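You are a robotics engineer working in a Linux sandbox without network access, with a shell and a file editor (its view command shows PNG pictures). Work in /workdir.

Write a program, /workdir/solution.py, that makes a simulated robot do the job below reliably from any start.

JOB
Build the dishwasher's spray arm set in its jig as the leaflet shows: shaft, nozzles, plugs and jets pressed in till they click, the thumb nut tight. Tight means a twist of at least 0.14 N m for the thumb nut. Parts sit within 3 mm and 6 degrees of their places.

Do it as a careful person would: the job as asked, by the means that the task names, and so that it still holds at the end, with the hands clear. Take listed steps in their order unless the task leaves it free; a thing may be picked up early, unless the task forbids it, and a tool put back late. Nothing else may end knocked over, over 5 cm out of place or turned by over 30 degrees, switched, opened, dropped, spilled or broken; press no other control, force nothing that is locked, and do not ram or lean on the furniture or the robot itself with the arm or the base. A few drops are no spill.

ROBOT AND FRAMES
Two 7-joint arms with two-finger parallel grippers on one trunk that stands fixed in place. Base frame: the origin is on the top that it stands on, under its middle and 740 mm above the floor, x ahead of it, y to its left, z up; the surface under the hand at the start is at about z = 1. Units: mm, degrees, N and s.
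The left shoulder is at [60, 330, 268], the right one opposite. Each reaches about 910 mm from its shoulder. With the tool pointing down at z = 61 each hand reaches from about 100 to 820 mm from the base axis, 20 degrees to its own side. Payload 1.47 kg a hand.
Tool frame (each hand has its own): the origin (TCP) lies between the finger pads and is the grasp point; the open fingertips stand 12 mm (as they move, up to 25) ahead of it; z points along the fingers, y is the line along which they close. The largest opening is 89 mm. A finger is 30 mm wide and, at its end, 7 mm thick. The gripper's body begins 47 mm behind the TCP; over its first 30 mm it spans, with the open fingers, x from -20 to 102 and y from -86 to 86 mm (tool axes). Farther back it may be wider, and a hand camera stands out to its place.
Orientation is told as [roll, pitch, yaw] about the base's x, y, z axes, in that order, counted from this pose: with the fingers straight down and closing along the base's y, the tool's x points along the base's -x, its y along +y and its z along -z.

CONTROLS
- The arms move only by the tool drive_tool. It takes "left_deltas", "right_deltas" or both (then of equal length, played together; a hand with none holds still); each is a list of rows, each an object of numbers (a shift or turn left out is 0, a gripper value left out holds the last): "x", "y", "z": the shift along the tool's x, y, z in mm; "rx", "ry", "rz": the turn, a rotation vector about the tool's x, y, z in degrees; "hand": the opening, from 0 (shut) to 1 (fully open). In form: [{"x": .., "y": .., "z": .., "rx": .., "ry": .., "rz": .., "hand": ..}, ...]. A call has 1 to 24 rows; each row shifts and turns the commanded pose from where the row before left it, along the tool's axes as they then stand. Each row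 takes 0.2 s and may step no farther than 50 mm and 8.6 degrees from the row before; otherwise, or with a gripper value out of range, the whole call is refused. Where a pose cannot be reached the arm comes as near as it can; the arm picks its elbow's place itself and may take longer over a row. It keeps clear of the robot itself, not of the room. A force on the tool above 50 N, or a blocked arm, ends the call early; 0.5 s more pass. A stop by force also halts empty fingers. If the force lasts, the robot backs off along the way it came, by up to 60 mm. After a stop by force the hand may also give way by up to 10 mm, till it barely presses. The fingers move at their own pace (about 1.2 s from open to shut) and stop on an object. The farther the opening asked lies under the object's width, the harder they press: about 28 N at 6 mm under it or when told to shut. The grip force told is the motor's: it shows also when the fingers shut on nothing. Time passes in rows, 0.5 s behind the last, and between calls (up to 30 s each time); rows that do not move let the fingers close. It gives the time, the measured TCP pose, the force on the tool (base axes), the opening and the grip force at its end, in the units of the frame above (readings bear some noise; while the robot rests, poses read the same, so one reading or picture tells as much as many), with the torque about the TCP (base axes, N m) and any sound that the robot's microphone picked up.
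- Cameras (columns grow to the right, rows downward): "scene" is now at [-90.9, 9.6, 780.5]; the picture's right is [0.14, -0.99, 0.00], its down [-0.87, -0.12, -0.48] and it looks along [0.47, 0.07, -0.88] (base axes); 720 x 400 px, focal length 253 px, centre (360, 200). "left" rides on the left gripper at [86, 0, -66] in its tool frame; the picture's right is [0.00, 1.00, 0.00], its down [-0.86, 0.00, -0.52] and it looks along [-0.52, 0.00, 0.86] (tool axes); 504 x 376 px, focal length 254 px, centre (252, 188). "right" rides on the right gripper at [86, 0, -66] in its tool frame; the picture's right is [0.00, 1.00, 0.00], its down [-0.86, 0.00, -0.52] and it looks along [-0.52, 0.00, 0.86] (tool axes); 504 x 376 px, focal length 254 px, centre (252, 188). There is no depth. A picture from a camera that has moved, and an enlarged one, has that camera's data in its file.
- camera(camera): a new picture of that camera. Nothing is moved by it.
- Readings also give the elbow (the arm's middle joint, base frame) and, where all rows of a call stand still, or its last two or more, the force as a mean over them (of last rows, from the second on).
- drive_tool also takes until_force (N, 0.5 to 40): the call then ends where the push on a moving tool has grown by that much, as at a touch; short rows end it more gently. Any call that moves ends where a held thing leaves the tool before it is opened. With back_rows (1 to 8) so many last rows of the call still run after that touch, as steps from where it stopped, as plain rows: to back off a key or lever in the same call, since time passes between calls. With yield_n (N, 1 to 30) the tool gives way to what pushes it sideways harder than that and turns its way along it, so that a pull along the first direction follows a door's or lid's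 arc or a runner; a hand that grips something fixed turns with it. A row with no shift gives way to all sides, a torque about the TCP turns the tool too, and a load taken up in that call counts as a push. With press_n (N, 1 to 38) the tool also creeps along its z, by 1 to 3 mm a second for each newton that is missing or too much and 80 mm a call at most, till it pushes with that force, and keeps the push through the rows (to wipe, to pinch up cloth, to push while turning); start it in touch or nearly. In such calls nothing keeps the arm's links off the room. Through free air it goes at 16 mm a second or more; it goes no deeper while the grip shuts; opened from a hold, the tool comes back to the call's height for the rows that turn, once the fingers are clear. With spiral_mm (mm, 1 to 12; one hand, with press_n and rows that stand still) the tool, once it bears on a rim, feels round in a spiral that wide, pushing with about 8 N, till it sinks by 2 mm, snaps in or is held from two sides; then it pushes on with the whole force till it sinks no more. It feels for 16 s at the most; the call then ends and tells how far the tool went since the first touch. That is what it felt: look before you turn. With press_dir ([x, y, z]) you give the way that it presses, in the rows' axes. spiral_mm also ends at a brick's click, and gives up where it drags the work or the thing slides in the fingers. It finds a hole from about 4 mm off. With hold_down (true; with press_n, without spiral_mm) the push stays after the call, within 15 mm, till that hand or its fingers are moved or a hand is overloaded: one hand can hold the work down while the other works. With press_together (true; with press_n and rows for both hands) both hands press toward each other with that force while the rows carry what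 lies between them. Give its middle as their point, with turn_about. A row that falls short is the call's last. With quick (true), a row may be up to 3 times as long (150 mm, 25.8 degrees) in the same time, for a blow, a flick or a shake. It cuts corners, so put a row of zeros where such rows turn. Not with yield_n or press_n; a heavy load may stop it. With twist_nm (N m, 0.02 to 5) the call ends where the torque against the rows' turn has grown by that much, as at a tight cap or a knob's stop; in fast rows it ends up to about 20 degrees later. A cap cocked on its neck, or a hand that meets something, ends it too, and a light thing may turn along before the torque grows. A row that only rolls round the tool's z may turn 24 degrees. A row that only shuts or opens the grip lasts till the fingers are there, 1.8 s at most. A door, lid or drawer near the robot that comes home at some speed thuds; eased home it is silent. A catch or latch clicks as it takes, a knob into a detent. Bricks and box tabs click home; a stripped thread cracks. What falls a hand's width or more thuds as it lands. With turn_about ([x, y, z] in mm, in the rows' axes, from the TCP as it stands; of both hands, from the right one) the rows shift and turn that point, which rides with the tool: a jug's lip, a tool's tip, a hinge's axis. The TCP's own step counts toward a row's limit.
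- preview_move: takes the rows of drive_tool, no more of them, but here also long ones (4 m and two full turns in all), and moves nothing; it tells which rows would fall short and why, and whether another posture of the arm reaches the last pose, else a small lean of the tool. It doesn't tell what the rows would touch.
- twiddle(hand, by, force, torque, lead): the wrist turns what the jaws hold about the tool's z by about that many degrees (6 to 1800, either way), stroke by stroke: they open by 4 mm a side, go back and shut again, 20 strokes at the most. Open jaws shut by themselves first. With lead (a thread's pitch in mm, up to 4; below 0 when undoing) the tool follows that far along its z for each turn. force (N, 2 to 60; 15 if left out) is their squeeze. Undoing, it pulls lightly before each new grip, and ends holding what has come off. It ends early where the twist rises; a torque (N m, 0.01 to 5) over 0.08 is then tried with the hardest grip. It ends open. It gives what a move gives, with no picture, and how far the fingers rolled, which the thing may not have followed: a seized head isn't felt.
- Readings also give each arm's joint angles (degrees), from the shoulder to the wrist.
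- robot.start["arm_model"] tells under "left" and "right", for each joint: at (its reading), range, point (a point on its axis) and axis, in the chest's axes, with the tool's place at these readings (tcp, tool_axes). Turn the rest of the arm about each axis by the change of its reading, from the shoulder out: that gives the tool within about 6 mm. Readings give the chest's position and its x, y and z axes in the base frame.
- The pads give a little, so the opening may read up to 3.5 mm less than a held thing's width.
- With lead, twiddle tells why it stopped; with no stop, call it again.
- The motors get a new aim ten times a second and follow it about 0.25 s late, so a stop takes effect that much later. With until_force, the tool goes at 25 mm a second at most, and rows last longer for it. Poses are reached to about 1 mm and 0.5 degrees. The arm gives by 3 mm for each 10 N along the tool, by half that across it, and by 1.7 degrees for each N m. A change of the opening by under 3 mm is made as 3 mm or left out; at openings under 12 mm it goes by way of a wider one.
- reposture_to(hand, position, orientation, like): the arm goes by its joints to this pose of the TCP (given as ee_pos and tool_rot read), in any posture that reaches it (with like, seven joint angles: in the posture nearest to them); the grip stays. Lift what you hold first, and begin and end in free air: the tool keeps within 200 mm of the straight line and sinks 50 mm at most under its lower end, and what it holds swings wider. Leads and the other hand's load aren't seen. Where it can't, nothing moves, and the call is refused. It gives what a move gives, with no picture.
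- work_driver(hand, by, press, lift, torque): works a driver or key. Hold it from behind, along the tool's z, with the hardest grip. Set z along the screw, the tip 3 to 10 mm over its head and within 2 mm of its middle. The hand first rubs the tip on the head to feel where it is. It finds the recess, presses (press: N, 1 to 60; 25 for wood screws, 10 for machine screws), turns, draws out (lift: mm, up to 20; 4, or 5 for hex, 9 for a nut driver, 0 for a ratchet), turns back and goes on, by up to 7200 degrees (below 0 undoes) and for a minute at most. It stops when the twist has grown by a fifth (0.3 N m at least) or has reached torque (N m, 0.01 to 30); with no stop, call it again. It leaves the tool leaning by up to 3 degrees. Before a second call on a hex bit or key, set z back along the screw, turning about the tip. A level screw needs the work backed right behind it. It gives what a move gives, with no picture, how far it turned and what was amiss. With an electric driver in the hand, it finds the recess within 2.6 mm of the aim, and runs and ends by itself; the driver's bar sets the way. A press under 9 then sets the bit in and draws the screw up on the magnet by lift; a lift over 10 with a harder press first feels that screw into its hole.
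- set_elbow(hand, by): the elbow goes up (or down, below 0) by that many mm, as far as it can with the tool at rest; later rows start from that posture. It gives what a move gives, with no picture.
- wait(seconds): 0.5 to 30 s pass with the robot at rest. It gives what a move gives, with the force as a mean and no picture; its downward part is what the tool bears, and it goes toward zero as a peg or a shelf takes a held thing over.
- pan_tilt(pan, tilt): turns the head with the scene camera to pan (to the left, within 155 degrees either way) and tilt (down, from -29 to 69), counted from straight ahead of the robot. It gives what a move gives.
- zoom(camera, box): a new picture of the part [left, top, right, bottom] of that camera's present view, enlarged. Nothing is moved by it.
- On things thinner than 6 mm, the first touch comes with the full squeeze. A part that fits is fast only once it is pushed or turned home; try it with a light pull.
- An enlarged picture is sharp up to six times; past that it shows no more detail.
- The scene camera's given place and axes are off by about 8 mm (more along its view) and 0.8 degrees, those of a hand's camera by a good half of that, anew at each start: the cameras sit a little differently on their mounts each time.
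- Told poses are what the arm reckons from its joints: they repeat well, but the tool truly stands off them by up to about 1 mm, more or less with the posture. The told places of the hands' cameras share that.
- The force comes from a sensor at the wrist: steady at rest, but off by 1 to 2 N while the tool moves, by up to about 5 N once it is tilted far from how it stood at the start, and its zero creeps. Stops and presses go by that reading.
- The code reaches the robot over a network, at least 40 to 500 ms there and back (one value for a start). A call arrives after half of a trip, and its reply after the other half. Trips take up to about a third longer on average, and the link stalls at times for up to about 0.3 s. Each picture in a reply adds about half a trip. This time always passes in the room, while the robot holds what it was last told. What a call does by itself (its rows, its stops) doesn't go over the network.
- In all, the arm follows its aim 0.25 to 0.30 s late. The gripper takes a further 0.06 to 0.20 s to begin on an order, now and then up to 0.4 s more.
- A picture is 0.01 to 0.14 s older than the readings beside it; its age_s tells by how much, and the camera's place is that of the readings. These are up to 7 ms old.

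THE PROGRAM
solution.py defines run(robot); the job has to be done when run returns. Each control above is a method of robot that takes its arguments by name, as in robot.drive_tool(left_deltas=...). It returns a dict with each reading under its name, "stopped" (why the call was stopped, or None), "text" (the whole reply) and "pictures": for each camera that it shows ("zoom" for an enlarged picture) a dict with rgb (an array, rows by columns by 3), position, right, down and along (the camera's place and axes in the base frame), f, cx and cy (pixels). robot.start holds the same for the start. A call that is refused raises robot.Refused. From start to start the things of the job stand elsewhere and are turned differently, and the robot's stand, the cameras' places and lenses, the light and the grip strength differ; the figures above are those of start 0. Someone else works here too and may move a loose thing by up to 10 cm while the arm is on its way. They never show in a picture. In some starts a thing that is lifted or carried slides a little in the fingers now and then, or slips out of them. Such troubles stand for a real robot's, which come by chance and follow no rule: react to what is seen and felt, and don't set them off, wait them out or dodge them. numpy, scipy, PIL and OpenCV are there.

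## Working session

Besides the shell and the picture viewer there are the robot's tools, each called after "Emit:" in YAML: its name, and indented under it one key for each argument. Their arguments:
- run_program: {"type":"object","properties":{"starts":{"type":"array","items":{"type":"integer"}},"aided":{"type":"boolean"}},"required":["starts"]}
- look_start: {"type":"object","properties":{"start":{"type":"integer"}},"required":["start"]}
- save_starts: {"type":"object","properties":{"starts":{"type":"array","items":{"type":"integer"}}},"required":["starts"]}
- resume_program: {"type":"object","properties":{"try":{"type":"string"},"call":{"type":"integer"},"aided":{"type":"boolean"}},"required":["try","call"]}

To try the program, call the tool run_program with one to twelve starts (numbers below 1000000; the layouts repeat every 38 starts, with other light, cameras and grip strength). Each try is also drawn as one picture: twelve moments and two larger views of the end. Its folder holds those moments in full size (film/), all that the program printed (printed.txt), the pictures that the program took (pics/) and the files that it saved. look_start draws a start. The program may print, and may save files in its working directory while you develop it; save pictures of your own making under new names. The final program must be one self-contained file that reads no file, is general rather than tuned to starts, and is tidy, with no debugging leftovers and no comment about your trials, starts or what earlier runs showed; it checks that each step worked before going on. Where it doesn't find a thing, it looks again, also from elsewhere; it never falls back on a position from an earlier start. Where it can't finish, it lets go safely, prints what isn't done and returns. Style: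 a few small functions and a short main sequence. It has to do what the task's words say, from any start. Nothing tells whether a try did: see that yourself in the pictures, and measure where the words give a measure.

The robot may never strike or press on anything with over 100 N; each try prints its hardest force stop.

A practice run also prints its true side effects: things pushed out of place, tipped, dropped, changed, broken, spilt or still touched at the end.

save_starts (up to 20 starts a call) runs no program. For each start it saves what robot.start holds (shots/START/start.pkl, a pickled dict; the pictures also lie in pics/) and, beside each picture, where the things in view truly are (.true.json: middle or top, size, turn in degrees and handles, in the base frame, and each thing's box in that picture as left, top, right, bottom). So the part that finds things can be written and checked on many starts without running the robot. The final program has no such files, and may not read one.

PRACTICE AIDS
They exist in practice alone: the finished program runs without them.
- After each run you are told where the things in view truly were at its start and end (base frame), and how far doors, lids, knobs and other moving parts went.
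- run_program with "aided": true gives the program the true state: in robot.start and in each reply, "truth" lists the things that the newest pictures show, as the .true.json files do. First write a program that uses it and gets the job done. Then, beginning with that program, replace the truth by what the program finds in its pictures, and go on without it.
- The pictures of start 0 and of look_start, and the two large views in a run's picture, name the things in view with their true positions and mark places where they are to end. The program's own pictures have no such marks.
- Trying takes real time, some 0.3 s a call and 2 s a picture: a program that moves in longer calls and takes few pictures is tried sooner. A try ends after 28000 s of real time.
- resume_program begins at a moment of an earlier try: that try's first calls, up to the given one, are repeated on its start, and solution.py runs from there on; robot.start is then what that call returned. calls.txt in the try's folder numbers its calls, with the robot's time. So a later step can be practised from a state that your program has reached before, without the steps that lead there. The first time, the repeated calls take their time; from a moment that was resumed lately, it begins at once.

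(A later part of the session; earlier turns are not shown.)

```bash
cd /workdir && cut -c1-230 runs/017_start0/log.txt | head -150
```

```text
   0    0.0 cal left 0.96 [ 0.4 -0.5 13.9] r[-0.   0.   0.1]
   0    0.0 cal right 0.96 [ 3.2 -4.3  8.9] r[-0.  -0.  -0.1]
  20   14.8 scan left [291. 512. 238.] pics 14 nozzle holder[379 449  18]t0 nozzle[231 409  13]t0 nozzle[306 519  13]t0 plug[542 551  11]t0 nozzle[303 354  13]t0 plug[497 496  13]t0 nozzle[518 349  13]t0
  33   58.8 scan left [244. -89. 239.] pics 12 jet holder[ 377 -264   18]t0 bush[ 248 -134    7]t0 sleeve[ 156 -115   12]t1 jet[136  44  10]t0 thumb nut[115  -7   8]t1 jet[ 436 -126   12]t0
  46   95.4 scan left [ 551. -153.  239.] pics 12 bush[518   7   7]t0 seal ring[ 529 -314    4]t1 shaft[ 494 -188   17]t1 jet[ 399 -174   12]t0 jet[ 548 -124   10]t0
  53  134.6 scan left [576. 552. 239.] pics 5 nozzle[604 413  11]t0
  63  158.6 scan left [137. 152. 239.] pics 8 wash arm[275 103  22]t0 nozzle[110 243  11]t0
  67  185.2 scan left [450. 138. 239.] pics 3 rinse arm[461 134  18]t0 shaft[424 -37  17]t1
  72  197.8 scan left [123. 592. 238.] pics 4
  78  207.3 scan left [370. 398. 239.] pics 5
  78  207.3 MOUNT shaft (0, 0, 14)
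  79  219.5       drive l  [370.5 397.6 238.8] [   0.    31.  -119.8] F [-0.3  0.1 -0.3] w 26.0 
  82  223.2   refresh left False shaft[424 -37  17]t1 [0. 0. 0.]
  83  227.0       drive l  [425.7 -37.7 162.1] [  0.1  -0.7 163.4] F [-0.3 -0.1  0.3] w 88.5 
  85  229.1   refresh left False shaft[424 -37  17]t1 [0. 0. 0.]
  85  229.1 PRINT Trying again: the shaft is not where it was seen, or out of reach
  86  233.3       drive l  [445.  -73.1 145.5] [  0.1  -4.  120. ] F [-0.3 -0.3  0.3] w 26.0 
  90  237.8   refresh left True shaft[ 495 -187   17]t1 [0.9 0.6 0. ]
  92  243.2       drive l {'until_force': 8} [ 495.  -185.7  106.6] [-0.2  0.8 93.3] F [0.2 0.  0.4] w 26.0 
  93  244.9       drive l  [ 494.7 -185.6  106.5] [-0.1  0.8 93.3] F [-0.8  0.1  0.3] w 12.0 
  97  251.0   hold 0.6 [-0.9 -0.1  0.4] r[-0.4 -0.8 -0.3] at [ -0.8   0.2 104.9]
  97  251.0   locate 0.64 [ 2.4  2.5 -0.2] r[ 0.  0. -0.] at [370.  129.5  13.8]
  99  254.4   home [369.3 130.5 118.8] now [369.3 130.2 133.9]
 100  260.1       drive l {'yield_n': 1, 'until_force': 8} [370.1 129.8 119.5] [  0.    1.  134.6] F [-1.1  1.1  4.3] w 12.0 
 101  265.8       drive l {'yield_n': 1, 'until_force': 30} [370.3 129.  107. ] [ -0.5   2.5 135.2] F [-0.4  0.9 22.3] w 12.0 heard: snap
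 102  267.8       drive l  [370.3 129.1 107. ] [ -0.4   2.5 135.2] F [0.  0.1 0.4] w 20.4 
 103  269.2 MOUNT seal ring (0, 0, 20)
 105  274.9       drive r  [ 212.4 -330.1  459.4] [   0.1  -29.9 -179.9] F [-0.2  0.1 -0.2] w 41.7 
 108  279.2   refresh right True seal ring[ 529 -312    4]t1 [0.5 1.6 0. ]
 110  283.8       drive r {'until_force': 8} [ 529.6 -311.6   27.1] [  0.1  -1.1 -90.4] F [-0.1  0.1  0.2] w 41.7 
 111  285.5       drive r  [ 529.6 -311.6   27.4] [  0.1  -1.1 -90.4] F [-0.3  0.1  0.5] w 27.2 
 115  290.8   hold 0.73 [-0.9  0.1  0.6] r[-0.  -0.7  0. ] at [-1.2 -0.2 28. ]
 115  290.8   locate 0.41 [ 0.4 -0.2  0. ] r[ 0.  0. -0.] at [370.4 129.3  33.8]
 117  294.2   home [369.8 129.9  61.9] now [370.2 129.6 168. ]
 118  298.3       drive r {'yield_n': 1, 'until_force': 8} [370.1 130.  146.3] [  0.    0.7 -29.9] F [-0.3 -0.8  1.3] w 27.2 
 119  299.7       drive r {'yield_n': 2, 'until_force': 8} [370.1 130.  145.9] [  0.    0.8 -29.9] F [ 0.  -0.1 -0.2] w 27.7 stopped in row 3 (right hand): FORCE
 120  301.1       drive r  [370.2 130.  145.9] [  0.    0.8 -29.9] F [-0.4  0.2 -0.1] w 36.1 
 121  302.6 MOUNT bush (0, 0, 28)
 122  305.3       drive r  [370.3 129.3 206.1] [  0.    0.8 -29.9] F [-0.1  0.1  0.1] w 39.2 
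 125  308.7   refresh right True bush[517  10   7]t0 [-0.7  3.1  0. ]
 127  313.3       drive r {'until_force': 8} [517.4  10.3  29.6] [ 0.  -0.3 -0.1] F [-0.2  0.   0. ] w 39.2 
 128  315.4       drive r  [517.3  10.3  29.7] [ 0.  -0.3 -0.1] F [-0.2  0.1  0.1] w 24.1 
 132  321.2   hold 0.67 [-0.4  0.   0.5] r[-0.  -0.5  0. ] at [-0.4 -0.1 28.2]
 132  321.2   locate 0.37 [0.2 0.8 0. ] r[0. 0. 0.] at [370.6 130.   41.9]
 134  325.4   home [370.3 130.2  70.1] now [370.5 130.3 168.3]
 135  329.5       drive r {'yield_n': 1, 'until_force': 8} [369.6 129.9 144.6] [-0.2  0.3 -0.5] F [-0.7  0.  -0.1] w 24.1 
 136  333.8       drive r {'yield_n': 2, 'until_force': 8} [369.5 129.8  94.7] [-0.2  0.2 -0.5] F [-0.5  0.6  0.5] w 24.1 
 137  335.1       drive r  [369.6 129.4  94.6] [-0.1 -0.3 -0.5] F [-0.2  0.2  0.4] w 31.9 
 138  336.6 MOUNT wash arm (0, 0, 38)
 139  338.6       drive r  [369.9 129.8 154.6] [-0.1 -0.3 -0.5] F [-0.1  0.1  0.1] w 64.1 
 143  344.6   refresh right True wash arm[274 102  22]t0 [-1.  -1.  -0.2]
 145  349.4       drive r {'until_force': 8} [274.  102.6  33.4] [  0.1  -0.1 -87.1] F [-0.2  0.   0.3] w 64.1 
 146  351.6       drive r  [273.6 103.   33.7] [  0.1   0.  -87. ] F [-0.7 -0.3  2.2] w 50.1 
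 150  356.2   hold 0.81 [ 0.4 -0.2  1.1] r[-0.  -0.2 -0.2] at [-0.4 -0.1 33. ]
 151  356.2   locate 0.51 [-0.8 -0.4  0. ] r[0. 0. 0.] at [369.9 129.7  51.9]
 153  360.6   home [369.9 129.9  84.8] now [369.8 130.2 173.4]
 154  364.7       drive r {'yield_n': 1, 'until_force': 8} [369.4 130.2 149.1] [  0.2   0.5 -90.2] F [-0.1  0.1 -0.9] w 50.1 
 155  369.4       drive r {'yield_n': 2, 'until_force': 8} [369.  130.4  94.3] [  0.2   0.5 -90.2] F [-0.3 -0.1 -0.9] w 50.1 
 156  371.1       drive r  [369.2 130.6  94.7] [  0.2   0.5 -90.2] F [-0.3  0.1  0.5] w 57.7 
 157  372.5 MOUNT plug (0, -167, np.float64(12.0))
 159  377.4       drive l  [211.9 330.  459.8] [ -0.1 -30.  179.8] F [0.3 0.1 0.4] w 34.4 
 162  381.7   refresh left True plug[499 499  13]t0 [1.9 2.4 0. ]
 164  386.7       drive l {'until_force': 8} [500.3 498.4  37.7] [  -0.1   -0.7 -165.2] F [0.  0.3 0.2] w 34.4 
 165  388.1       drive l  [500.3 498.4  37.6] [  -0.1   -0.7 -165.2] F [0.1 0.3 0.3] w 20.7 
 170  396.5   hold 0.47 [-0.9  0.3  1.1] r[ 0.  -0.7  0. ] at [-1.5 -0.  36.7]
 170  396.5   locate 0.81 [ 0.2  0.  -0. ] r[0.  0.  0.1] at [369.7 -37.3  63.8]
 172  400.5   home [370.4 -38.4 100.6] now [369.4 -38.4 111.7]
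 173  405.2       drive l {'yield_n': 1, 'until_force': 8} [370.1 -38.5 100.6] [  0.3   0.3 119.9] F [-0.4  1.3  4.6] w 20.7 
 174  410.9       drive l {'yield_n': 1, 'until_force': 30} [370.4 -39.1  97.4] [ -0.5   0.9 119.7] F [-0.7  2.  34.2] w 20.7 heard: snap
 175  412.9       drive l  [370.2 -38.9  97.2] [ -0.4   0.8 119.7] F [-0.5 -0.4  0.2] w 28.3 
 176  414.4 MOUNT plug (0, 167, np.float64(12.0))
 177  416.6       drive l  [363.5 -33.1 135.1] [ -0.3  -0.8 119.7] F [-0.2  0.   0.2] w 34.4 
 182  423.9   refresh left True plug[542 553  11]t0 [-0.3  1.8  0. ]
 184  428.9       drive l {'until_force': 8} [541.9 553.4  34.8] [  -0.1   -0.2 -164.8] F [-0.1  0.4  0.4] w 34.4 
 185  430.6       drive l  [542.5 552.3  35.1] [  -0.1   -0.1 -164.8] F [-0.1  0.   0.5] w 21.3 
 190  438.3   hold 0.53 [-1.6  0.8  0.2] r[-0.  -1.8 -0. ] at [-1.9  0.  35.3]
 190  438.3   locate 0.82 [ 0.8  0.6 -0.2] r[ 0.   0.  -0.4] at [370.5 297.3  63.7]
 192  441.8   home [371.1 296.9  99. ] now [370.8 297.3 109.1]
 193  446.2       drive l {'yield_n': 1, 'until_force': 8} [370.8 297.2  97.8] [  0.    1.8 150.8] F [-1.3  0.2  3.2] w 21.3 
 194  451.0       drive l {'yield_n': 1, 'until_force': 30} [371.9 296.7  97.6] [  0.    0.1 150.8] F [-1.6  0.5  4.5] w 21.3 stopped in row 20 (left hand): FORCE
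 195  456.3       drive l {'press_n': 28, 'spiral_mm': 2} [368.5 296.1  96.9] [  0.    0.  150.7] F [-0.1  0.1  2. ] w 20.7 the left tool went since the first touch: [-3.3, -0.7, -0.6] | heard: snap | stopped in row 3 (left hand):
 196  457.8       drive l  [368.4 296.1  96.8] [  0.    0.  150.7] F [0.1 0.3 0.4] w 28.8 
 197  459.5 MOUNT nozzle (0, -45, np.float64(12.0))
 201  467.8   refresh left True nozzle[303 356  13]t0 [-0.5  1.8  0. ]
 203  472.6       drive l {'until_force': 8} [302.8 355.2  38. ] [  0.1   0.4 -30.1] F [0.  0.  0.6] w 28.8 
 204  474.3       drive l  [302.9 355.2  38.1] [  0.2   0.3 -30.1] F [ 0.1 -0.2  0.6] w 16.0 
 210  483.9   hold 0.57 [-0.8  0.   0.6] r[-0.  -0.4  0. ] at [-0.6  0.1 36.7]
 210  483.9   locate 0.74 [ 0.2 -0.2 -0. ] r[ 0.  0. -0.] at [369.   85.   63.6]
 212  487.4   home [369.   85.4 100.3] now [369.   85.5 111.5]
 213  491.5       drive l {'yield_n': 1, 'until_force': 8} [369.4  85.2 105.7] [   0.6    0.3 -119.6] F [-0.2  0.4  2.2] w 16.0 stopped in row 17 (left hand): FORCE
 214  497.2       drive l {'yield_n': 1, 'until_force': 30} [369.4  84.7  97.4] [   1.1    0.3 -119.4] F [ 0.4  0.4 27.8] w 16.0 heard: snap
 215  499.4       drive l  [369.1  85.   97.7] [   1.1    0.3 -119.4] F [-0.1  0.1  0.5] w 23.5 
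 216  501.7 MOUNT nozzle (0, 45, np.float64(12.0))
 219  511.0       drive r  [ 212.3 -329.6  460.2] [  0.2 -30.  179.7] F [-0.1  0.2  0.1] w 29.7 
 223  517.4   refresh right True nozzle[107 242  11]t0 [-2.4 -1.4  0. ]
 225  522.2       drive r {'until_force': 8} [113.3 237.3  32.7] [ -0.2 -24.3 150.3] F [-0.4  0.2  0.3] w 29.7 
 226  524.7       drive r  [113.6 238.4  32.9] [  0.2 -24.7 150.1] F [-0.3  0.3  0.5] w 16.0 
 227  526.4   PUTDOWN right nozzle 24
 230  535.5       drive r {'until_force': 3} [249.6  59.8  34.8] [  0.5 -24.5 -89.9] F [-0.1  0.4  0.3] w 16.0 stopped in row 11 (right hand): FORCE
 231  536.8       drive r  [249.7  59.8  34.7] [ -0.1 -24.6 -89.7] F [-0.1  0.4  0.1] w 23.5 
 233  540.3       drive r  [249.7  82.1  90.1] [ -0.1 -24.6 -89.7] F [-0.1  0.5  0.1] w 29.7 
 236  543.3   refresh right True nozzle[250  52  13]t0 [ 0.  -0.2  0.1]
 238  548.2       drive r {'until_force': 8} [249.9  51.9  36.8] [   0.     0.  -119.8] F [-0.1  0.4  0.5] w 29.7 
 239  549.9       drive r  [249.9  51.9  37. ] [   0.     0.1 -119.8] F [-0.2  0.4  0.5] w 15.7 
 244  557.1   hold 0.68 [-0.3  0.2  0.4] r[-0.1 -0.7 -0. ] at [-0.1  0.  35.4]
 244  557.1   locate 0.78 [-0.5  0.6 -0.1] r[0.  0.  0.1] at [369.3 175.6  63.5]
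 246  560.5   home [369.2 175.3  98.9] now [369.1 175.7 109.4]
 247  564.7       drive r {'yield_n': 1, 'until_force': 8} [369.2 175.6 104.6] [   0.     0.6 -120.8] F [0.  0.4 2.1] w 15.7 stopped in row 17 (right hand): FORCE
 248  570.4       drive r {'yield_n': 1, 'until_force': 30} [369.3 175.2  98.1] [  -0.1    1.9 -120.8] F [ 1.   2.  20.9] w 15.7 heard: snap
 249  572.7       drive r  [369.1 174.8  98.2] [   0.     1.9 -120.8] F [-0.2  0.3  0.3] w 23.5 
 250  574.2 MOUNT nozzle (0, -85, np.float64(12.0))
 253  580.2       drive l  [212.9 330.1 460. ] [   0.1  -30.  -179.8] F [0.3 0.4 0.7] w 29.7 
 256  585.5   refresh left True nozzle[517 352  13]t0 [-1.1  2.4  0. ]
 258  590.5       drive l {'until_force': 8} [517.2 351.8  37.4] [  0.1   0.1 -29.8] F [ 0.1 -0.1  0.5] w 29.7 
 259  592.1       drive l  [517.2 351.8  37.5] [ -0.2   0.5 -29.9] F [-0.1 -0.1  0.5] w 16.0 
 263  597.9   hold 0.54 [-0.8 -0.   0.6] r[ 0.  -0.8 -0. ] at [-1.   0.1 36. ]
 263  597.9   locate 0.71 [ 0.4  0.5 -0.1] r[0.  0.  0.2] at [368.8  46.1  63.4]
 265  602.2   home [368.8  46.5  99.5] now [368.8  45.8 110.1]
 266  606.1       drive l {'yield_n': 1, 'until_force': 8} [368.8  45.9 104.5] [ -0.2   1.1 -90.2] F [ 0.   0.4 -0.5] w 16.0 stopped in row 16 (left hand): FORCE
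 267  611.8       drive l {'yield_n': 1, 'until_force': 30} [370.1  45.3  97. ] [  0.1   0.2 -90.3] F [ 1.  -0.7 24.9] w 16.0 heard: snap
 268  614.5       drive l  [370.2  45.2  97.3] [  0.1   0.3 -90.3] F [0.2 0.1 0.2] w 23.5 
 269  616.0 MOUNT nozzle (0, 85, np.float64(12.0))
 270  617.9       drive l  [364.1  49.8 141.8] [ -1.3   1.3 -90.3] F [-0.1  0.  -0.4] w 29.7 
 274  625.4   refresh left True nozzle[231 412  13]t0 [-0.1  2.1  0. ]
 276  630.2       drive l {'until_force': 8} [231.7 411.8  36.8] [  0.2   0.2 -89.9] F [0.  0.2 0.2] w 29.7 
 277  631.9       drive l  [231.9 411.7  37. ] [  0.2   0.7 -89.9] F [0.  0.4 0.5] w 16.0 
 279  633.8    REFUSED reposture_to it found no way there; nothing moved
 280  633.8    REFUSED reposture_to it found no way there; nothing moved
 281  633.8    REFUSED reposture_to it found no way there; nothing moved
 282  633.8    REFUSED reposture_to it found no way there; nothing moved
 283  633.8    REFUSED reposture_to it found no way there; nothing moved
 284  633.8    REFUSED reposture_to it found no way there; nothing moved
 285  633.8    REFUSED reposture_to it found no way there; nothing moved
 286  633.8    REFUSED reposture_to it found no way there; nothing moved
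 286  633.8 PRINT Trying again: a move was refused: it found no way there; nothing moved
 286  633.8   PUTDOWN left nozzle 0
 287  633.8    REFUSED reposture_to it found no way there; nothing moved
 288  633.8    REFUSED reposture_to it found no way there; nothing moved
 289  633.8    REFUSED reposture_to it found no way there; nothing moved
 290  633.8    REFUSED reposture_to it found no way there; nothing moved
 291  633.8    REFUSED reposture_to it found no way there; nothing moved
 292  633.8    REFUSED reposture_to it found no way there; nothing moved
 293  633.8    REFUSED reposture_to it found no way there; nothing moved
 294  633.8    REFUSED reposture_to it found no way there; nothing moved
 294  633.8 PRINT Trying again: a move was refused: it found no way there; nothing moved
 294  633.8   PUTDOWN left nozzle 0
 295  633.8    REFUSED reposture_to it found no way there; nothing moved
 296  633.8    REFUSED reposture_to it found no way there; nothing moved
 297  633.8    REFUSED reposture_to it found no way there; nothing moved
 298  633.8    REFUSED reposture_to it found no way there; nothing moved
```

View /workdir/start0/pics/000_scene.png

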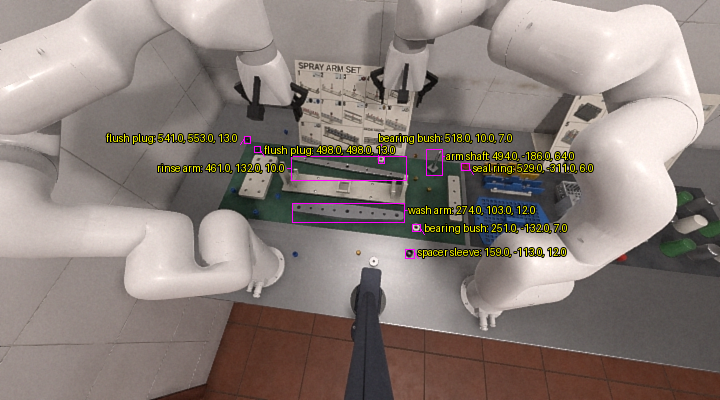

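```bash
cd /workdir && for s in 1 4 13 18 2; do echo "=== $s"; grep -n -E "PRINT|MOUNT|PUTDOWN" runs/017_start$s/log.txt | cut -c1-130 | head -32; done
```

```text
=== 1
11:  65  167.0 MOUNT shaft (0, 0, 14)
22:  84  205.7 MOUNT seal ring (0, 0, 20)
33: 104  237.0 MOUNT bush (0, 0, 28)
44: 122  267.4 MOUNT wash arm (0, 0, 38)
55: 143  301.6 MOUNT plug (0, -167, np.float64(12.0))
66: 162  336.9 MOUNT plug (0, 167, np.float64(12.0))
77: 182  369.7 MOUNT nozzle (0, -45, np.float64(12.0))
88: 201  400.8 MOUNT nozzle (0, 45, np.float64(12.0))
99: 219  430.7 MOUNT nozzle (0, -85, np.float64(12.0))
110: 239  463.3 MOUNT nozzle (0, 85, np.float64(12.0))
121: 258  496.1 MOUNT nozzle (0, -125, np.float64(12.0))
122: 258  496.1 PRINT Trying again: the nozzle is not where it was seen, or out of reach
127: 266  510.0   PUTDOWN left nozzle 120
134: 281  534.0   PUTDOWN left nozzle 65
135: 281  534.0 PRINT Trying again: no arm reaches there
136: 281  534.0   PUTDOWN left nozzle 65
137: 281  534.0 PRINT Trying again: no arm reaches there
138: 281  534.0 PRINT Not done: the nozzle could not be mounted
=== 4
11:  74  180.4 MOUNT shaft (0, 0, 14)
22:  93  224.3 MOUNT seal ring (0, 0, 20)
33: 111  255.5 MOUNT bush (0, 0, 28)
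38: 119  270.8   PUTDOWN right bush 12
51: 141  309.5 MOUNT wash arm (0, 0, 38)
62: 160  340.2 MOUNT plug (0, -167, np.float64(12.0))
73: 180  377.7 MOUNT plug (0, 167, np.float64(12.0))
84: 198  411.8 MOUNT nozzle (0, -45, np.float64(12.0))
95: 216  442.6 MOUNT nozzle (0, 45, np.float64(12.0))
106: 234  473.9 MOUNT nozzle (0, -85, np.float64(12.0))
111: 244  488.9 PRINT Trying again: the fingers missed the nozzle
125: 262  502.2 PRINT Trying again: a move was refused: it found no way there; nothing moved
126: 262  502.2   PUTDOWN left nozzle 0
135: 272  510.2 PRINT Trying again: a move was refused: it found no way there; nothing moved
136: 272  510.2   PUTDOWN left nozzle 0
145: 280  510.2 PRINT Trying again: a move was refused: it found no way there; nothing moved
146: 280  510.2   PUTDOWN left nozzle 0
155: 288  510.2 PRINT Trying again: a move was refused: it found no way there; nothing moved
156: 288  510.2 PRINT Not done: the nozzle could not be mounted
=== 13
10:  76  169.0 MOUNT shaft (0, 0, 14)
14:  85  222.7 PRINT Trying again: the shaft is not where it was seen, or out of reach
25: 104  257.2 MOUNT seal ring (0, 0, 20)
31: 114  274.4 PRINT Trying again: the fingers missed the seal ring
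44: 142  319.1 MOUNT bush (0, 0, 28)
54: 160  345.9 MOUNT wash arm (0, 0, 38)
65: 179  374.7 MOUNT plug (0, -167, np.float64(12.0))
70: 189  389.6 PRINT Trying again: the fingers missed the plug
81: 209  426.2 MOUNT plug (0, 167, np.float64(12.0))
94: 233  471.7 MOUNT nozzle (0, -45, np.float64(12.0))
96: 237  477.2 PRINT Trying again: the nozzle is not where it was seen, or out of reach
106: 257  514.9 MOUNT nozzle (0, 45, np.float64(12.0))
113: 270  533.2 PRINT Trying again: the fingers missed the nozzle
124: 290  567.7 MOUNT nozzle (0, -85, np.float64(12.0))
135: 311  603.6 MOUNT nozzle (0, 85, np.float64(12.0))
136: 311  603.6 PRINT Trying again: the nozzle is not where it was seen, or out of reach
149: 335  648.6 MOUNT nozzle (0, -125, np.float64(12.0))
150: 335  648.6 PRINT Trying again: the nozzle is not where it was seen, or out of reach
153: 342  653.0 PRINT Trying again: the nozzle is not where it was seen, or out of reach
155: 348  666.1 PRINT Trying again: the nozzle is not where it was seen, or out of reach
158: 357  686.1 PRINT Trying again: the nozzle is not where it was seen, or out of reach
160: 362  698.6 PRINT Trying again: the nozzle is not where it was seen, or out of reach
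161: 362  698.6 PRINT Not done: the nozzle could not be mounted
=== 18
11:  72  199.1 MOUNT shaft (0, 0, 14)
22:  93  252.2 MOUNT seal ring (0, 0, 20)
33: 112  290.4 MOUNT bush (0, 0, 28)
44: 130  325.3 MOUNT wash arm (0, 0, 38)
55: 149  360.8 MOUNT plug (0, -167, np.float64(12.0))
71: 173  391.9 PRINT Trying again: a move was refused: it found no way there; nothing moved
72: 173  391.9   PUTDOWN left plug 0
81: 181  391.9 PRINT Trying again: a move was refused: it found no way there; nothing moved
82: 181  391.9   PUTDOWN left plug 0
91: 189  391.9 PRINT Trying again: a move was refused: it found no way there; nothing moved
92: 189  391.9   PUTDOWN left plug 0
101: 197  391.9 PRINT Trying again: a move was refused: it found no way there; nothing moved
102: 197  391.9   PUTDOWN left plug 0
111: 205  391.9 PRINT Trying again: a move was refused: it found no way there; nothing moved
112: 205  391.9 PRINT Not done: the plug could not be mounted
=== 2
11:  67  181.3 MOUNT shaft (0, 0, 14)
24:  86  207.8 PRINT Trying again: a move was refused: it found no way there; nothing moved
25:  86  207.8   PUTDOWN left shaft 0
34:  94  207.8 PRINT Trying again: a move was refused: it found no way there; nothing moved
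35:  94  207.8   PUTDOWN left shaft 0
44: 102  207.8 PRINT Trying again: a move was refused: it found no way there; nothing moved
45: 102  207.8   PUTDOWN left shaft 0
54: 110  207.8 PRINT Trying again: a move was refused: it found no way there; nothing moved
55: 110  207.8   PUTDOWN left shaft 0
64: 118  207.8 PRINT Trying again: a move was refused: it found no way there; nothing moved
65: 118  207.8 PRINT Not done: the shaft could not be mounted
```

```bash
cd /workdir && tail -60 solution.py; cat runs/020_start0/printed.txt | cut -c1-200 | head -60; cat runs/019_start0/printed.txt | cut -c1-200 | head -30
```

```text
            keep=dict(r);keep['pictures']={c:dict(p,rgb=cv2.imencode('.png',p['rgb'])[1]) for c,p in r.get('pictures',{}).items() if n in('camera','zoom')}
            _REC.append((n,k,keep));_T[0]=r.get('time_s',_T[0])
            h=k.get('hand') or ('left' if 'left_deltas' in k else 'right');x={a:b for a,b in k.items() if a not in('left_deltas','right_deltas','position','orientation','like','hand','seconds','camera','box')}
            if 'left_ee_pos' in r:
                extra=[l[:150] for l in r['text'].split('\n') if not l.startswith(('left_','right_','chest','head pan','time_s','left joints','right joints'))]
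                extra=' | '.join(extra).replace('the force on the tool changed by as much as was asked','FORCE').split('; the commanded')[0]
                if x or extra or 'hand' in str(k.get(h+'_deltas')): _log('     ',n[:5],h[0],x or '',np.array(r[h+'_ee_pos']),np.array(r[h+'_tool_rot']),'F',np.array(r[h+'_force']),'w',r[h+'_grip_width'],extra)
            return r
        return f
def _wrap(owner,name,before=None,after=None):
    g=owner if isinstance(owner,dict) else None;f=g[name] if g else getattr(owner,name)
    def w(*a,**k):
        m=before(*a,**k) if before else None
        r=f(*a,**k)
        if after: after(m,r,*a,**k)
        return r
    g.__setitem__(name,w) if g else setattr(owner,name,w)
_G=globals()
def _th(t): return f'{t.kind.name}{t.middle.round().astype(int)}t{tilt_of(t.pose):.0f}'
_wrap(_G,'calibrate',None,lambda m,r,a,*x:_log('cal',a.name,round(r,2),_six(a.camera_error)))
_wrap(Bench,'scan',lambda b,a:(len(b.things),len(_REC)),lambda m,r,b,a:_log('scan',a.name,a.pose[:3,3].round(),'pics',len(_REC)-m[1],*[_th(t) for t in b.things[m[0]:]]))
_wrap(Bench,'refresh',lambda b,a,t:t.middle,lambda m,r,b,a,t:_log('  refresh',a.name,r,_th(t),t.middle-m))
_wrap(_G,'mount',lambda b,ac,s:_log('MOUNT',s.kind.name,s.place))
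_wrap(_G,'put_down',lambda b,a,*x:_log('  PUTDOWN',a.name,a.held.kind.name,round(180-tilt_of(a.hold))))
_wrap(_G,'check_hold',lambda b,a,*x:a.hold,lambda m,r,b,a,*x:_log('  hold',r and round(r,2),_six(a.hold,m),'at',a.hold[:3,3]))
_wrap(_G,'locate',lambda b,s,*x:s.base.pose@frame(s.place),lambda m,r,b,s,*x:_log('  locate',r and round(r,2),_six(s.base.pose@frame(s.place),m),'at',moved(s.base.pose,s.place)))
_wrap(_G,'line_up',None,lambda m,r,b,a,s:_log('  home',r[:3,3],'now',a.pose[:3,3]))
_print=print
def print(*a): _log('PRINT',*a);_print(*[str(x)[:110] for x in a])
_run=run
def run(robot):
    t=_tm.time();c=_tm.process_time()
    try: _run(_Proxy(robot))
    except Exception: _log(_tb.format_exc());_print(_tb.format_exc()[-400:])
    _print('real',round(_tm.time()-t),'cpu',round(_tm.process_time()-c),'calls',len(_REC))
    open('log.txt','w').write('\n'.join(_LOG)+'\n');_pk.dump((robot.start,_REC),open('rec.pkl','wb'))

def _run(robot):
    b=Bench(robot);L,R=b.arms;b.unknown=[block(np.eye(4),(150,-FAR,0),(FAR,FAR,100))]
    b.park(R);b.park(L)
    def to(q,tag=''):
        T=L.tool(np.radians([q]))[0];an=Rotation.from_matrix((T@STRAIGHT_DOWN)[:3,:3]).as_euler('xyz',degrees=True)
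        try: r=b.call('reposture_to',hand='left',position=T[:3,3].tolist(),orientation=an.tolist(),like=list(map(float,q)));ok=True
        except robot.Refused: ok=False
        if tag: _log('TO',tag,np.round(q),T[:3,3].round(),'tilt',round(180-tilt_of(T)),ok)
        return ok
    def ik(p,yaw,q0=None,pitch=0): 
        q,g=L.solve(frame(p,z=yaw,y=pitch,x=180),(L.q if q0 is None else np.radians(q0))[None]);assert g[0];return np.degrees(q[0])
    F=[48,-29,-56,157,146,-45,-70]
    to([36,-29,-42,144,109,0,-52]);to(F)
    b.grip(L,30);P=L.pose.copy();G=P.copy();G[:3,3]=(231,411,37);b.drive(L,G);b.grip(L,0);b.drive(L,raised(P,100));F=np.degrees(L.q);_log(F)
    def tries(F,qs,tag):
        for q in qs:
            if to(q,tag):
                if not to(F): _log('NOT BACK');return

    N=np.array([20,-40,0,135,0,85,-10])
    for u in (.3,.35,.4,.45,.5,.55,.6): tries(F,[F+u*(N-F)],f'u{u}')
    for q5,q6 in itertools.product((150,120,90,60),(-40,-15,10,35)): tries(F,[[*F[:4],q5,q6,F[6]]] if (q5,q6)!=(60,-40) and (q6<30 or q5<100) else [],'grid')
    for u in np.arange(.1,1.01,.1): to(F+u*(N-F),f'step{u:.1f}');_log(np.degrees(L.q))
real 94 cpu 0 calls 51
~~~~~~~^^^^^^^^^^^^^^
  File "solution.py", line 332, in swing
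    self.swing(arm, (arm.q + q) / 2)
    ~~~~~~~~~~^^^^^^^^^^^^^^^^^^^^^^
  File "solution.py", line 333, in swing
    self.swing(arm, q)
    ~~~~~~~~~~^^^^^^^^
  File "solution.py", line 340, in swing
    raise NoWay(f'a move was refused: {refusal}') from None
<run_path>.NoWay: a move was refused: it found no way there; nothing moved

real 24 cpu 0 calls 14
```

```bash
cd /workdir && sed -n '1,14p;25,36p;65,73p;94,113p;135,161p' runs/017_start13/log.txt | cut -c1-260; echo; sed -n '1,10p;106,116p' runs/017_start4/log.txt | cut -c1-260; echo; sed -n '1,10p;121,138p' runs/017_start1/log.txt | cut -c1-260; cat dev/truth.py | head -40
```

```text
   0    0.0 cal left 0.96 [0.7 1.  6.7] r[ 0.   0.  -0.5]
   0    0.0 cal right 0.89 [ 4.7 -0.5  3.4] r[ 0.  0. -0.]
  19   12.8 scan right [330. 358. 238.] pics 13 nozzle holder[329 352  18]t0 plug[561 344  11]t0 nozzle[474 471  11]t0 plug[202 283  13]t0 nozzle[559 428  11]t0 nozzle[149 334  11]t0 nozzle[442 276  13]t0 nozzle[511 347   8]t90
  39   51.5 scan left [ 270. -209.  238.] pics 17 jet holder[ 329 -353   18]t0 thumb nut[ 210 -293   10]t0 bush[ 277 -284    7]t0 bush[ 419 -407    5]t1 seal ring[ 123 -187    4]t0 sleeve[110 -71  12]t0 jet[ 342 -255   12]t0 shaft[ 230 -232   17]t1 jet[ 486 -3
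  45   90.1 scan left [184.  78. 238.] pics 5 wash arm[227  49  22]t0 thumb nut[ 122 -180    8]t0 shaft[414  59  17]t0
  53  113.8 scan right [ 496. -264.  239.] pics 6 jet[ 566 -242   10]t0
  60  129.9 scan right [376.  57. 239.] pics 6 nozzle[482 292  13]t0
  66  150.1 scan left [350. 232. 226.] pics 4
  76  169.0 scan left [ 11. 497. 239.] pics 8
  76  169.0 MOUNT shaft (0, 0, 14)
  79  213.3       drive r  [ 212.7 -329.8  459.2] [  0.3 -29.9 179.7] F [-0.1 -0.1 -0.2] w 25.9 
  82  216.7   refresh right False shaft[414  59  17]t0 [0. 0. 0.]
  85  222.7   refresh left False shaft[414  59  17]t0 [0. 0. 0.]
  85  222.7 PRINT Trying again: the shaft is not where it was seen, or out of reach
 104  257.2 MOUNT seal ring (0, 0, 20)
 105  262.7       drive l  [318.5  30.6 151.7] [  0.1  -0.1 120.9] F [ 0.1  0.  -0.2] w 42.4 
 109  266.7   refresh left True seal ring[ 121 -187    4]t0 [-1.6 -0.1  0. ]
 111  270.3       drive l {'until_force': 8} [ 121.1 -182.9   27.5] [-0.2 11.3 89.6] F [ 0.2 -0.2  0.4] w 42.4 
 112  271.9       drive l  [ 121.1 -183.    27.5] [-0.2 11.3 89.6] F [ 0.2 -0.1  0.2] w 0.0 
 113  273.3       drive l  [ 121.1 -183.    27.4] [-0.2 11.3 89.6] F [ 0.1 -0.1  0.3] w 34.7 
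 114  274.4 PRINT Trying again: the fingers missed the seal ring
 115  276.8       drive l  [ 121.3 -172.1   82.1] [ 0.3 11.5 90.2] F [-0.1 -0.2  0.1] w 88.3 
 124  279.5 scan left [ 130. -144.  238.] pics 7 seal ring[ 106 -118    4]t0 sleeve[ 372 -158   13]t90
 125  295.2       drive l  [ 129.9 -144.   238. ] [-0.2 31.1 90. ] F [ 0.3 -0.3  0.4] w 41.6 
 129  298.6   refresh left True seal ring[ 106 -118    4]t0 [-0.1 -0.2  0. ]
 131  302.2       drive l {'until_force': 8} [ 106.  -117.7   26. ] [ 0.1 -0.3 90. ] F [ 0.  -0.2 -0.1] w 41.6 
 179  374.7 MOUNT plug (0, -167, np.float64(12.0))
 181  379.0       drive r  [ 212.5 -329.8  460.1] [  -0.1  -29.8 -179.9] F [-0.1  0.   0. ] w 34.7 
 185  383.9   refresh right True plug[201 282  13]t0 [-0.5 -0.9  0. ]
 187  387.6       drive r {'until_force': 8} [201.6 282.   47.4] [  -0.2   -0.2 -104.9] F [ 0.   0.  -0.3] w 34.7 right hand out of reach, approached as far as the arm can: row 9 (row 9: the arm would meet the robot's body; short by 4.0 mm and 0.0 degrees)
 188  388.6       drive r  [201.7 281.9  47.2] [  -0.1   -0.2 -104.9] F [ 0.1  0.  -0.2] w 28.0 
 189  389.6 PRINT Trying again: the fingers missed the plug
 192  394.5       drive l  [211.5 329.6 460. ] [  0.  -30.  179.9] F [-0.5  0.  -0.9] w 34.7 
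 195  398.2   refresh left True plug[564 344  11]t0 [ 2.5 -0.8  0. ]
 197  402.1       drive l {'until_force': 8} [564.3 343.8  36. ] [  -0.2   -0.4 -179.7] F [ 0.  -0.1 -0.3] w 34.7 
 233  471.7 MOUNT nozzle (0, -45, np.float64(12.0))
 237  477.2   refresh right True nozzle[441 273  13]t180 [-0.6 -3.4  0. ]
 237  477.2 PRINT Trying again: the nozzle is not where it was seen, or out of reach
 242  486.4   refresh left True nozzle[481 292  13]t0 [-0.9 -0.2  0. ]
 244  490.2       drive l {'until_force': 8} [480.7 291.7  36.8] [  -0.1    0.3 -179.8] F [ 0.2  0.2 -0.2] w 28.5 
 245  491.6       drive l  [480.7 291.6  36.8] [  -0.1    0.3 -179.8] F [ 0.1  0.1 -0.1] w 15.7 
 251  499.6   hold 0.63 [-0.5  0.4  0.5] r[-0.  -0.7 -0. ] at [-0.7  0.  35.3]
 251  499.6   locate 0.72 [-0.2 -2.1 -0.1] r[0.  0.  0.5] at [320.1 -15.7  63.7]
 253  501.9   home [320.1 -15.9  99. ] now [320.2 -15.7 109.8]
 254  505.6       drive l {'yield_n': 1, 'until_force': 8} [320.3 -16.  104.8] [ -0.3   1.  121.1] F [-0.1  0.5  1.8] w 15.7 stopped in row 16 (left hand): FORCE
 255  511.0       drive l {'yield_n': 1, 'until_force': 30} [320.5 -16.1  97. ] [  0.    0.9 121.1] F [-0.2  2.  28.6] w 15.7 heard: snap
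 256  513.0       drive l  [320.  -15.7  97.3] [  0.    0.9 121. ] F [ 0.1  0.1 -0.2] w 23.7 
 257  514.9 MOUNT nozzle (0, 45, np.float64(12.0))
 261  523.8    REFUSED reposture_to it found no way there; nothing moved
 262  523.8    REFUSED reposture_to it found no way there; nothing moved
 263  523.8    REFUSED reposture_to it found no way there; nothing moved
 266  526.7   refresh right True nozzle[149 333  11]t0 [ 0.7 -1.7  0. ]
 268  531.0       drive r {'until_force': 8} [167.7 333.1  56.2] [  -0.1  -24.3 -179.8] F [0.  0.  0.2] w 28.5 right hand out of reach, approached as far as the arm can: row 6 (row 6: the arm would meet the robot's body; short by 5.0 mm and 0.0 degrees)
 269  532.2       drive r  [166.9 333.   55.9] [  -0.1  -24.1 -179.9] F [-0.1  0.3  0. ] w 23.7 
 270  533.2 PRINT Trying again: the fingers missed the nozzle
 311  603.6 MOUNT nozzle (0, 85, np.float64(12.0))
 311  603.6 PRINT Trying again: the nozzle is not where it was seen, or out of reach
 312  607.5       drive l  [316.3 -49.4 140.8] [  0.3   0.2 119.8] F [ 0.   0.3 -0.2] w 88.8 
 318  609.3 scan left [431. 318. 239.] pics 5 nozzle[443 276  13]t0 nozzle[512 346   8]t90
 319  622.1       drive l  [430.8 317.2 238.7] [  0.1  30.9 179.9] F [ 0.  -0.3 -0.1] w 30.1 
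 322  624.8   refresh left True nozzle[443 275  13]t0 [ 0.5 -1.1  0. ]
 324  628.6       drive l {'until_force': 8} [443.2 275.2  36.9] [  -0.1    0.  -164.7] F [-0.1  0.4  0.2] w 30.1 
 325  630.0       drive l  [443.2 275.2  36.8] [  -0.1    0.  -164.7] F [-0.1  0.3  0.4] w 16.0 
 329  634.3   hold 0.54 [-0.7 -0.2  0.4] r[ 0.  -0.2  0. ] at [-0.4  0.  35.2]
 329  634.3   locate 0.78 [ 1.4  0.3 -0.1] r[ 0.   0.  -0.5] at [320.  114.8  63.4]
 331  636.6   home [320.4 114.6  98.6] now [319.7 115.  109.1]
 332  639.9       drive l {'yield_n': 1, 'until_force': 8} [320.8 114.  104.4] [ -0.3   0.3 150.2] F [-0.3  0.2  1.8] w 16.0 stopped in row 14 (left hand): FORCE
 333  645.3       drive l {'yield_n': 1, 'until_force': 30} [321.2 114.1  97.3] [ -0.1   1.  150.3] F [ 1.3 -1.2 29. ] w 16.0 heard: snap
 334  647.4       drive l  [320.9 114.6  97.5] [ -0.1   1.  150.3] F [-0.1  0.4 -0.1] w 24.3 
 335  648.6 MOUNT nozzle (0, -125, np.float64(12.0))
 335  648.6 PRINT Trying again: the nozzle is not where it was seen, or out of reach
 336  651.5       drive l  [314.3 119.8 140.7] [ -0.2  -0.2 150.3] F [ 0.1  0.3 -0.2] w 88.8 
 342  653.0 scan left [411. 338. 240.] pics 5 nozzle[512 346   8]t90
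 342  653.0 PRINT Trying again: the nozzle is not where it was seen, or out of reach
 348  666.1 scan left [456. 376. 239.] pics 5 nozzle[512 346   8]t90
 348  666.1 PRINT Trying again: the nozzle is not where it was seen, or out of reach
 350  682.5       drive r  [ 211.9 -330.   459.6] [  -0.1  -29.9 -179.9] F [0.2 0.2 0.2] w 88.3 
 357  686.1 scan right [430. 303. 238.] pics 5 nozzle[512 346   8]t90
 357  686.1 PRINT Trying again: the nozzle is not where it was seen, or out of reach
 362  698.6 scan right [490. 318. 239.] pics 4 nozzle[511 346   8]t90
 362  698.6 PRINT Trying again: the nozzle is not where it was seen, or out of reach
 362  698.6 PRINT Not done: the nozzle could not be mounted

   0    0.0 cal left 0.97 [-0.4  1.6  3.7] r[-0.   0.   0.1]
   0    0.0 cal right 0.96 [-0.9 -1.6  6.9] r[-0.  0. -0.]
  21   13.7 scan left [310. 443. 238.] pics 15 nozzle holder[379 452  18]t0 nozzle[173 419  11]t0 nozzle[471 584  11]t0 plug[378 520  13]t0 nozzle[438 368  13]t0 nozzle[109 439  11]t0
  38   53.5 scan left [ 175. -123.  238.] pics 16 jet holder[ 381 -262   18]t0 seal ring[239 -69   6]t0 bush[ 442 -197    7]t0 bush[90 -9  5]t0 jet[ 287 -162   12]t0 jet[155 -34  10]t0 jet[ 229 -177   12]t0 thumb nut[ 126 -195    8]t0
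  43   94.3 scan left [610. 443. 239.] pics 3 plug[626 424  11]t0 nozzle[505 469  13]t0
  56  111.8 scan left [ 530. -225.  238.] pics 11 sleeve[ 569 -137   12]t1 jet[ 540 -209   12]t0 shaft[ 656 -155   15]t1
  62  142.1 scan left [170. 198. 238.] pics 5 wash arm[241 173  22]t0 nozzle[454 265  13]t0
  65  160.7 scan left [450.  84. 238.] pics 2 rinse arm[510  76  18]t0
  71  172.0 scan left [105. 618. 240.] pics 4
  74  180.4 scan left [426. 417. 239.] pics 2
 234  473.9 MOUNT nozzle (0, -85, np.float64(12.0))
 235  475.4       drive l  [363.6 177.8 141.5] [  0.3   0.  120. ] F [0.6 1.  0.1] w 29.6 
 240  482.9   refresh left True nozzle[173 419  11]t0 [-0.7 -0.8  0. ]
 242  486.8       drive l {'until_force': 8} [172.3 418.4  47.4] [  0.1   0.2 -59.8] F [0.9 0.8 0.3] w 29.6 left hand out of reach, approached as far as the arm can: row 9 (row 9: the arm would meet the robot's body; short by 5.0 mm and 0.0 degrees)
 243  487.8       drive l  [172.3 418.4  47.4] [  0.1   0.2 -59.8] F [0.6 0.7 0.5] w 22.9 
 244  488.9 PRINT Trying again: the fingers missed the nozzle
 245  490.4       drive l  [172.9 418.9  90.7] [  0.1   0.1 -59.8] F [0.5 1.  0.1] w 29.6 
 247  492.2    REFUSED reposture_to it found no way there; nothing moved
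 250  495.0   refresh left True nozzle[108 438  11]t0 [-1.5 -0.8  0. ]
 252  499.1       drive l {'until_force': 8} [108.  439.1  35.6] [  0.   0. -60.] F [0.4 0.7 0.4] w 29.6 
 253  500.5       drive l  [108.5 439.5  35.9] [  0.2   0.3 -60. ] F [1.1 1.  0.8] w 15.9 

   0    0.0 cal left 0.94 [-2.   4.9 -6.1] r[ 0.  -0.   0.4]
   0    0.0 cal right 0.92 [-4.2 -3.9  4.3] r[-0.  -0.  -0.1]
  20   17.4 scan left [211. 557. 239.] pics 13 nozzle holder[378 551  18]t0 nozzle[157 556  11]t0 nozzle[440 677  12]t129 nozzle[249 533  13]t0 nozzle[205 673   8]t90 nozzle[425 478  13]t0 plug[153 426  11]t60
  31   54.3 scan left [264.  -3. 239.] pics 9 jet holder[ 378 -163   18]t0 thumb nut[283  28  10]t0 seal ring[411 -46   6]t1 jet[315 -95  12]t0 jet[226 -56  12]t0 shaft[ 107 -103   15]t0
  38   81.4 scan left [536. 578. 238.] pics 6 nozzle[504 427  13]t0 plug[513 486  13]t0 plug[543 592  13]t0
  47  101.0 scan left [516. -84. 239.] pics 7 bush[494 -73   7]t0 sleeve[ 556 -229   12]t1 jet[ 579 -168   10]t0 jet[ 493 -201   10]t0
  53  120.9 scan left [417. 218. 238.] pics 5 rinse arm[455 209  18]t0
  58  139.6 scan left [130. 716. 238.] pics 4
  61  156.6 scan right [184. 278. 238.] pics 1 wash arm[215 262  22]t0
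  65  167.0 scan left [370. 503. 238.] pics 2
 258  496.1 MOUNT nozzle (0, -125, np.float64(12.0))
 258  496.1 PRINT Trying again: the nozzle is not where it was seen, or out of reach
 259  498.4       drive l  [362.1 316.6 141.1] [  0.1  -0.1 179.5] F [-0.2 -0.1 -0.1] w 29.6 
 262  503.1   refresh left True nozzle[441 676  12]t129 [ 1.3 -1.1  0. ]
 264  507.0       drive l {'until_force': 8} [441.3 684.3  29.7] [-0.2  9.2 91.7] F [-0.4 -0.2 -0.1] w 29.6 
 265  508.4       drive l  [441.2 684.3  29.6] [-0.2  9.2 91.7] F [-0.4 -0.2 -0.1] w 15.6 
 266  510.0   PUTDOWN left nozzle 120
 271  520.0       drive l {'until_force': 3} [247.7 113.1  31.6] [  0.1 -30.2  59.6] F [-1.2  0.5  0.9] w 15.6 stopped in row 8 (left hand): FORCE
 272  521.0       drive l  [247.9 112.9  31.6] [  0.4 -30.   60. ] F [-1.   0.2  0.8] w 23.6 
 274  523.6       drive l  [233.8  89.2  83.8] [  0.6 -30.1  59.7] F [-0.9  0.4  0.3] w 29.6 
 277  527.3   refresh left True nozzle[250 119  10]t90 [ 0.4  1.5 -2.1]
 279  531.2       drive l {'until_force': 8} [257.2 129.5  31.5] [-0.2 25.1 60. ] F [ 0.4 -0.6 -0.7] w 29.6 
 280  532.6       drive l  [257.1 129.7  31.5] [ 0.  24.9 59.8] F [ 1.1 -1.1  0.3] w 16.0 
 281  534.0   PUTDOWN left nozzle 65
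 281  534.0 PRINT Trying again: no arm reaches there
 281  534.0   PUTDOWN left nozzle 65
 281  534.0 PRINT Trying again: no arm reaches there
 281  534.0 PRINT Not done: the nozzle could not be mounted
import json,glob,numpy as np
def things(s):
    out=[]
    for f in sorted(glob.glob(f'/workdir/shots/{s%38}/pics/*.true.json')):
        d=json.load(open(f))
        d=d if isinstance(d,list) else d.get('things',d)
        for t in d:
            if not any(o['name']==t['name'] and np.allclose(o['centre'],t['centre'],atol=3) for o in out): out.append(t)
    return out
```

```bash
cd /workdir && for s in 0 1 4 13 18; do awk '/MOUNT seal/{f=1} /MOUNT bush/{f=0} f' runs/017_start$s/log.txt | grep -E "yield|home" | cut -c1-200; done; cat dev/fake.py; cat dev/data.py; cat dev/vis.py | head -40; ls runs/017_start1; cat runs/017_start1/calls.txt | sed -n 95,104p | cut -c1-250
```

```text
 117  294.2   home [369.8 129.9  61.9] now [370.2 129.6 168. ]
 118  298.3       drive r {'yield_n': 1, 'until_force': 8} [370.1 130.  146.3] [  0.    0.7 -29.9] F [-0.3 -0.8  1.3] w 27.2 
 119  299.7       drive r {'yield_n': 2, 'until_force': 8} [370.1 130.  145.9] [  0.    0.8 -29.9] F [ 0.  -0.1 -0.2] w 27.7 stopped in row 3 (right hand): FORCE
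 100  226.8   home [370.7 230.   62. ] now [371.  230.4 168.3]
 101  230.7       drive l {'yield_n': 1, 'until_force': 8} [370.5 230.  144.4] [   0.2   -1.2 -179.8] F [-0.1 -0.4 -0.3] w 27.5 
 102  234.6       drive l {'yield_n': 2, 'until_force': 8} [371.2 230.1  95. ] [   0.2   -1.2 -179.8] F [ 0.  -0.5  0. ] w 27.5 
 107  244.8   home [371.4 130.3  61.6] now [372.3 130.8 167.2]
 108  248.7       drive r {'yield_n': 1, 'until_force': 8} [371.5 130.4 147.9] [  0.1  -2.2 179.8] F [-1.  -1.6  3.8] w 27.3 
 109  253.0       drive r {'yield_n': 2, 'until_force': 8} [370.7 130.4  91.5] [   0.1   -2.2 -179.8] F [-0.3 -0.3  0.2] w 28.1 
 138  311.8   home [321.2  28.6  60.7] now [321.3  29.1 166.5]
 139  315.9       drive l {'yield_n': 1, 'until_force': 8} [321.3  28.3 147.2] [  0.3  -1.1 119.9] F [-0.2  0.3  0.1] w 27.5 stopped in row 16 (left hand): FORCE
 140  316.9       drive l {'yield_n': 2, 'until_force': 8} [321.5  28.2 146.8] [  0.3  -1.  119.9] F [ 0.1 -0.3 -0.6] w 27.5 stopped in row 3 (left hand): FORCE
 108  278.9   home [370.4 180.   62.1] now [369.8 179.7 168.8]
 109  283.0       drive r {'yield_n': 1, 'until_force': 8} [370.8 179.9 144.4] [   0.4   -2.  -179.7] F [ 0.1  0.2 -0.4] w 28.2 
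 110  287.4       drive r {'yield_n': 2, 'until_force': 8} [370.9 180.   94.5] [   0.4   -2.1 -179.7] F [ 0.1 -0.1 -0.4] w 28.2 
import pickle,sys,numpy as np
sys.path.insert(0,'/workdir')
import solution as S
class Fake:
    class Refused(Exception): pass
    def __init__(s,n): s.start=pickle.load(open(f'/workdir/shots/{n}/start.pkl','rb'));s.st=dict(s.start,stopped=None)
    def reposture_to(s,hand,position,orientation,like):
        s.st.update({hand+'_ee_pos':position,hand+'_tool_rot':orientation,hand+'_joint angles':like});return s.st
    def camera(s,camera): return dict(pictures={camera:s.start['pictures']['left']})
import os;os.chdir('/tmp');S.run(Fake(int(sys.argv[1])))
import pickle,glob,cv2,numpy as np,functools
STARTS=[1,2,3,5,7,8,9,13,15,16,18,33]
@functools.cache
def load(s,run='014'):
    d=pickle.load(open(f'/workdir/runs/{run}_start{s}/pics.pkl','rb'));T={}
    for p in d['pics']:
        p['rgb']=cv2.imdecode(p['rgb'],1)
        T.update({(t['name'],*t['centre']):t for t in p['truth'] or []})
    d['T']=T;return d
def sheet(ims,cols,out='/tmp/m.png',size=None,gamma=1):
    ims=[cv2.resize(i,size,interpolation=cv2.INTER_AREA) if size else i for i in ims]
    while len(ims)%cols: ims.append(ims[0]*0)
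    M=np.vstack([np.hstack(ims[i:i+cols]) for i in range(0,len(ims),cols)])
    cv2.imwrite(out,(255*(M/255)**gamma).astype('u1')[...,::-1])
def label(im,t,y=10):
    im=np.ascontiguousarray(im);cv2.putText(im,str(t),(2,y),0,.38,(255,255,0),1);return im
import sys,types,glob
sys.path.insert(0,'/workdir/dev')
from data import *
for f in sorted(glob.glob('/workdir/src/*.py')): exec(compile(open(f).read(),f,'exec'))
np.set_printoptions(suppress=True,precision=2,linewidth=200)
def P(p,err=np.eye(4)): return Picture(types.SimpleNamespace(camera_error=err,width=p['width'],pose=p['tool']),p)
def draw(pic,items,k=2,crop=None,gamma=.7):
    im=cv2.resize((255*(pic.rgb/255)**gamma).astype('u1'),None,fx=k,fy=k,interpolation=cv2.INTER_CUBIC)
    for it,col in zip(items,itertools.cycle([(255,0,0),(0,255,255),(255,255,0)])):
        for u,v in pic.outline(*it)[1]:
            if abs(u)<2000 and abs(v)<2000: cv2.circle(im,(int(((u+.5)*k-.5)*16),int(((v+.5)*k-.5)*16)),10,col,-1,cv2.LINE_AA,4)
    if crop is not None:
        u,v=(pic.project(crop[0])+.5)*k;im=cv2.getRectSubPix(im,(crop[1],crop[1]),(float(round(u)),float(round(v))))
    return im
calls.txt
film
film.png
log.txt
pics
printed.txt
rec.pkl
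solution.py
95 221.6 s reposture_to
96 223.4 s reposture_to
97 224.4 s wait
98 224.5 s zoom
99 225.7 s drive_tool
100 226.8 s drive_tool
101 230.7 s drive_tool
102 234.6 s drive_tool
103 235.8 s drive_tool
104 237.0 s drive_tool
```

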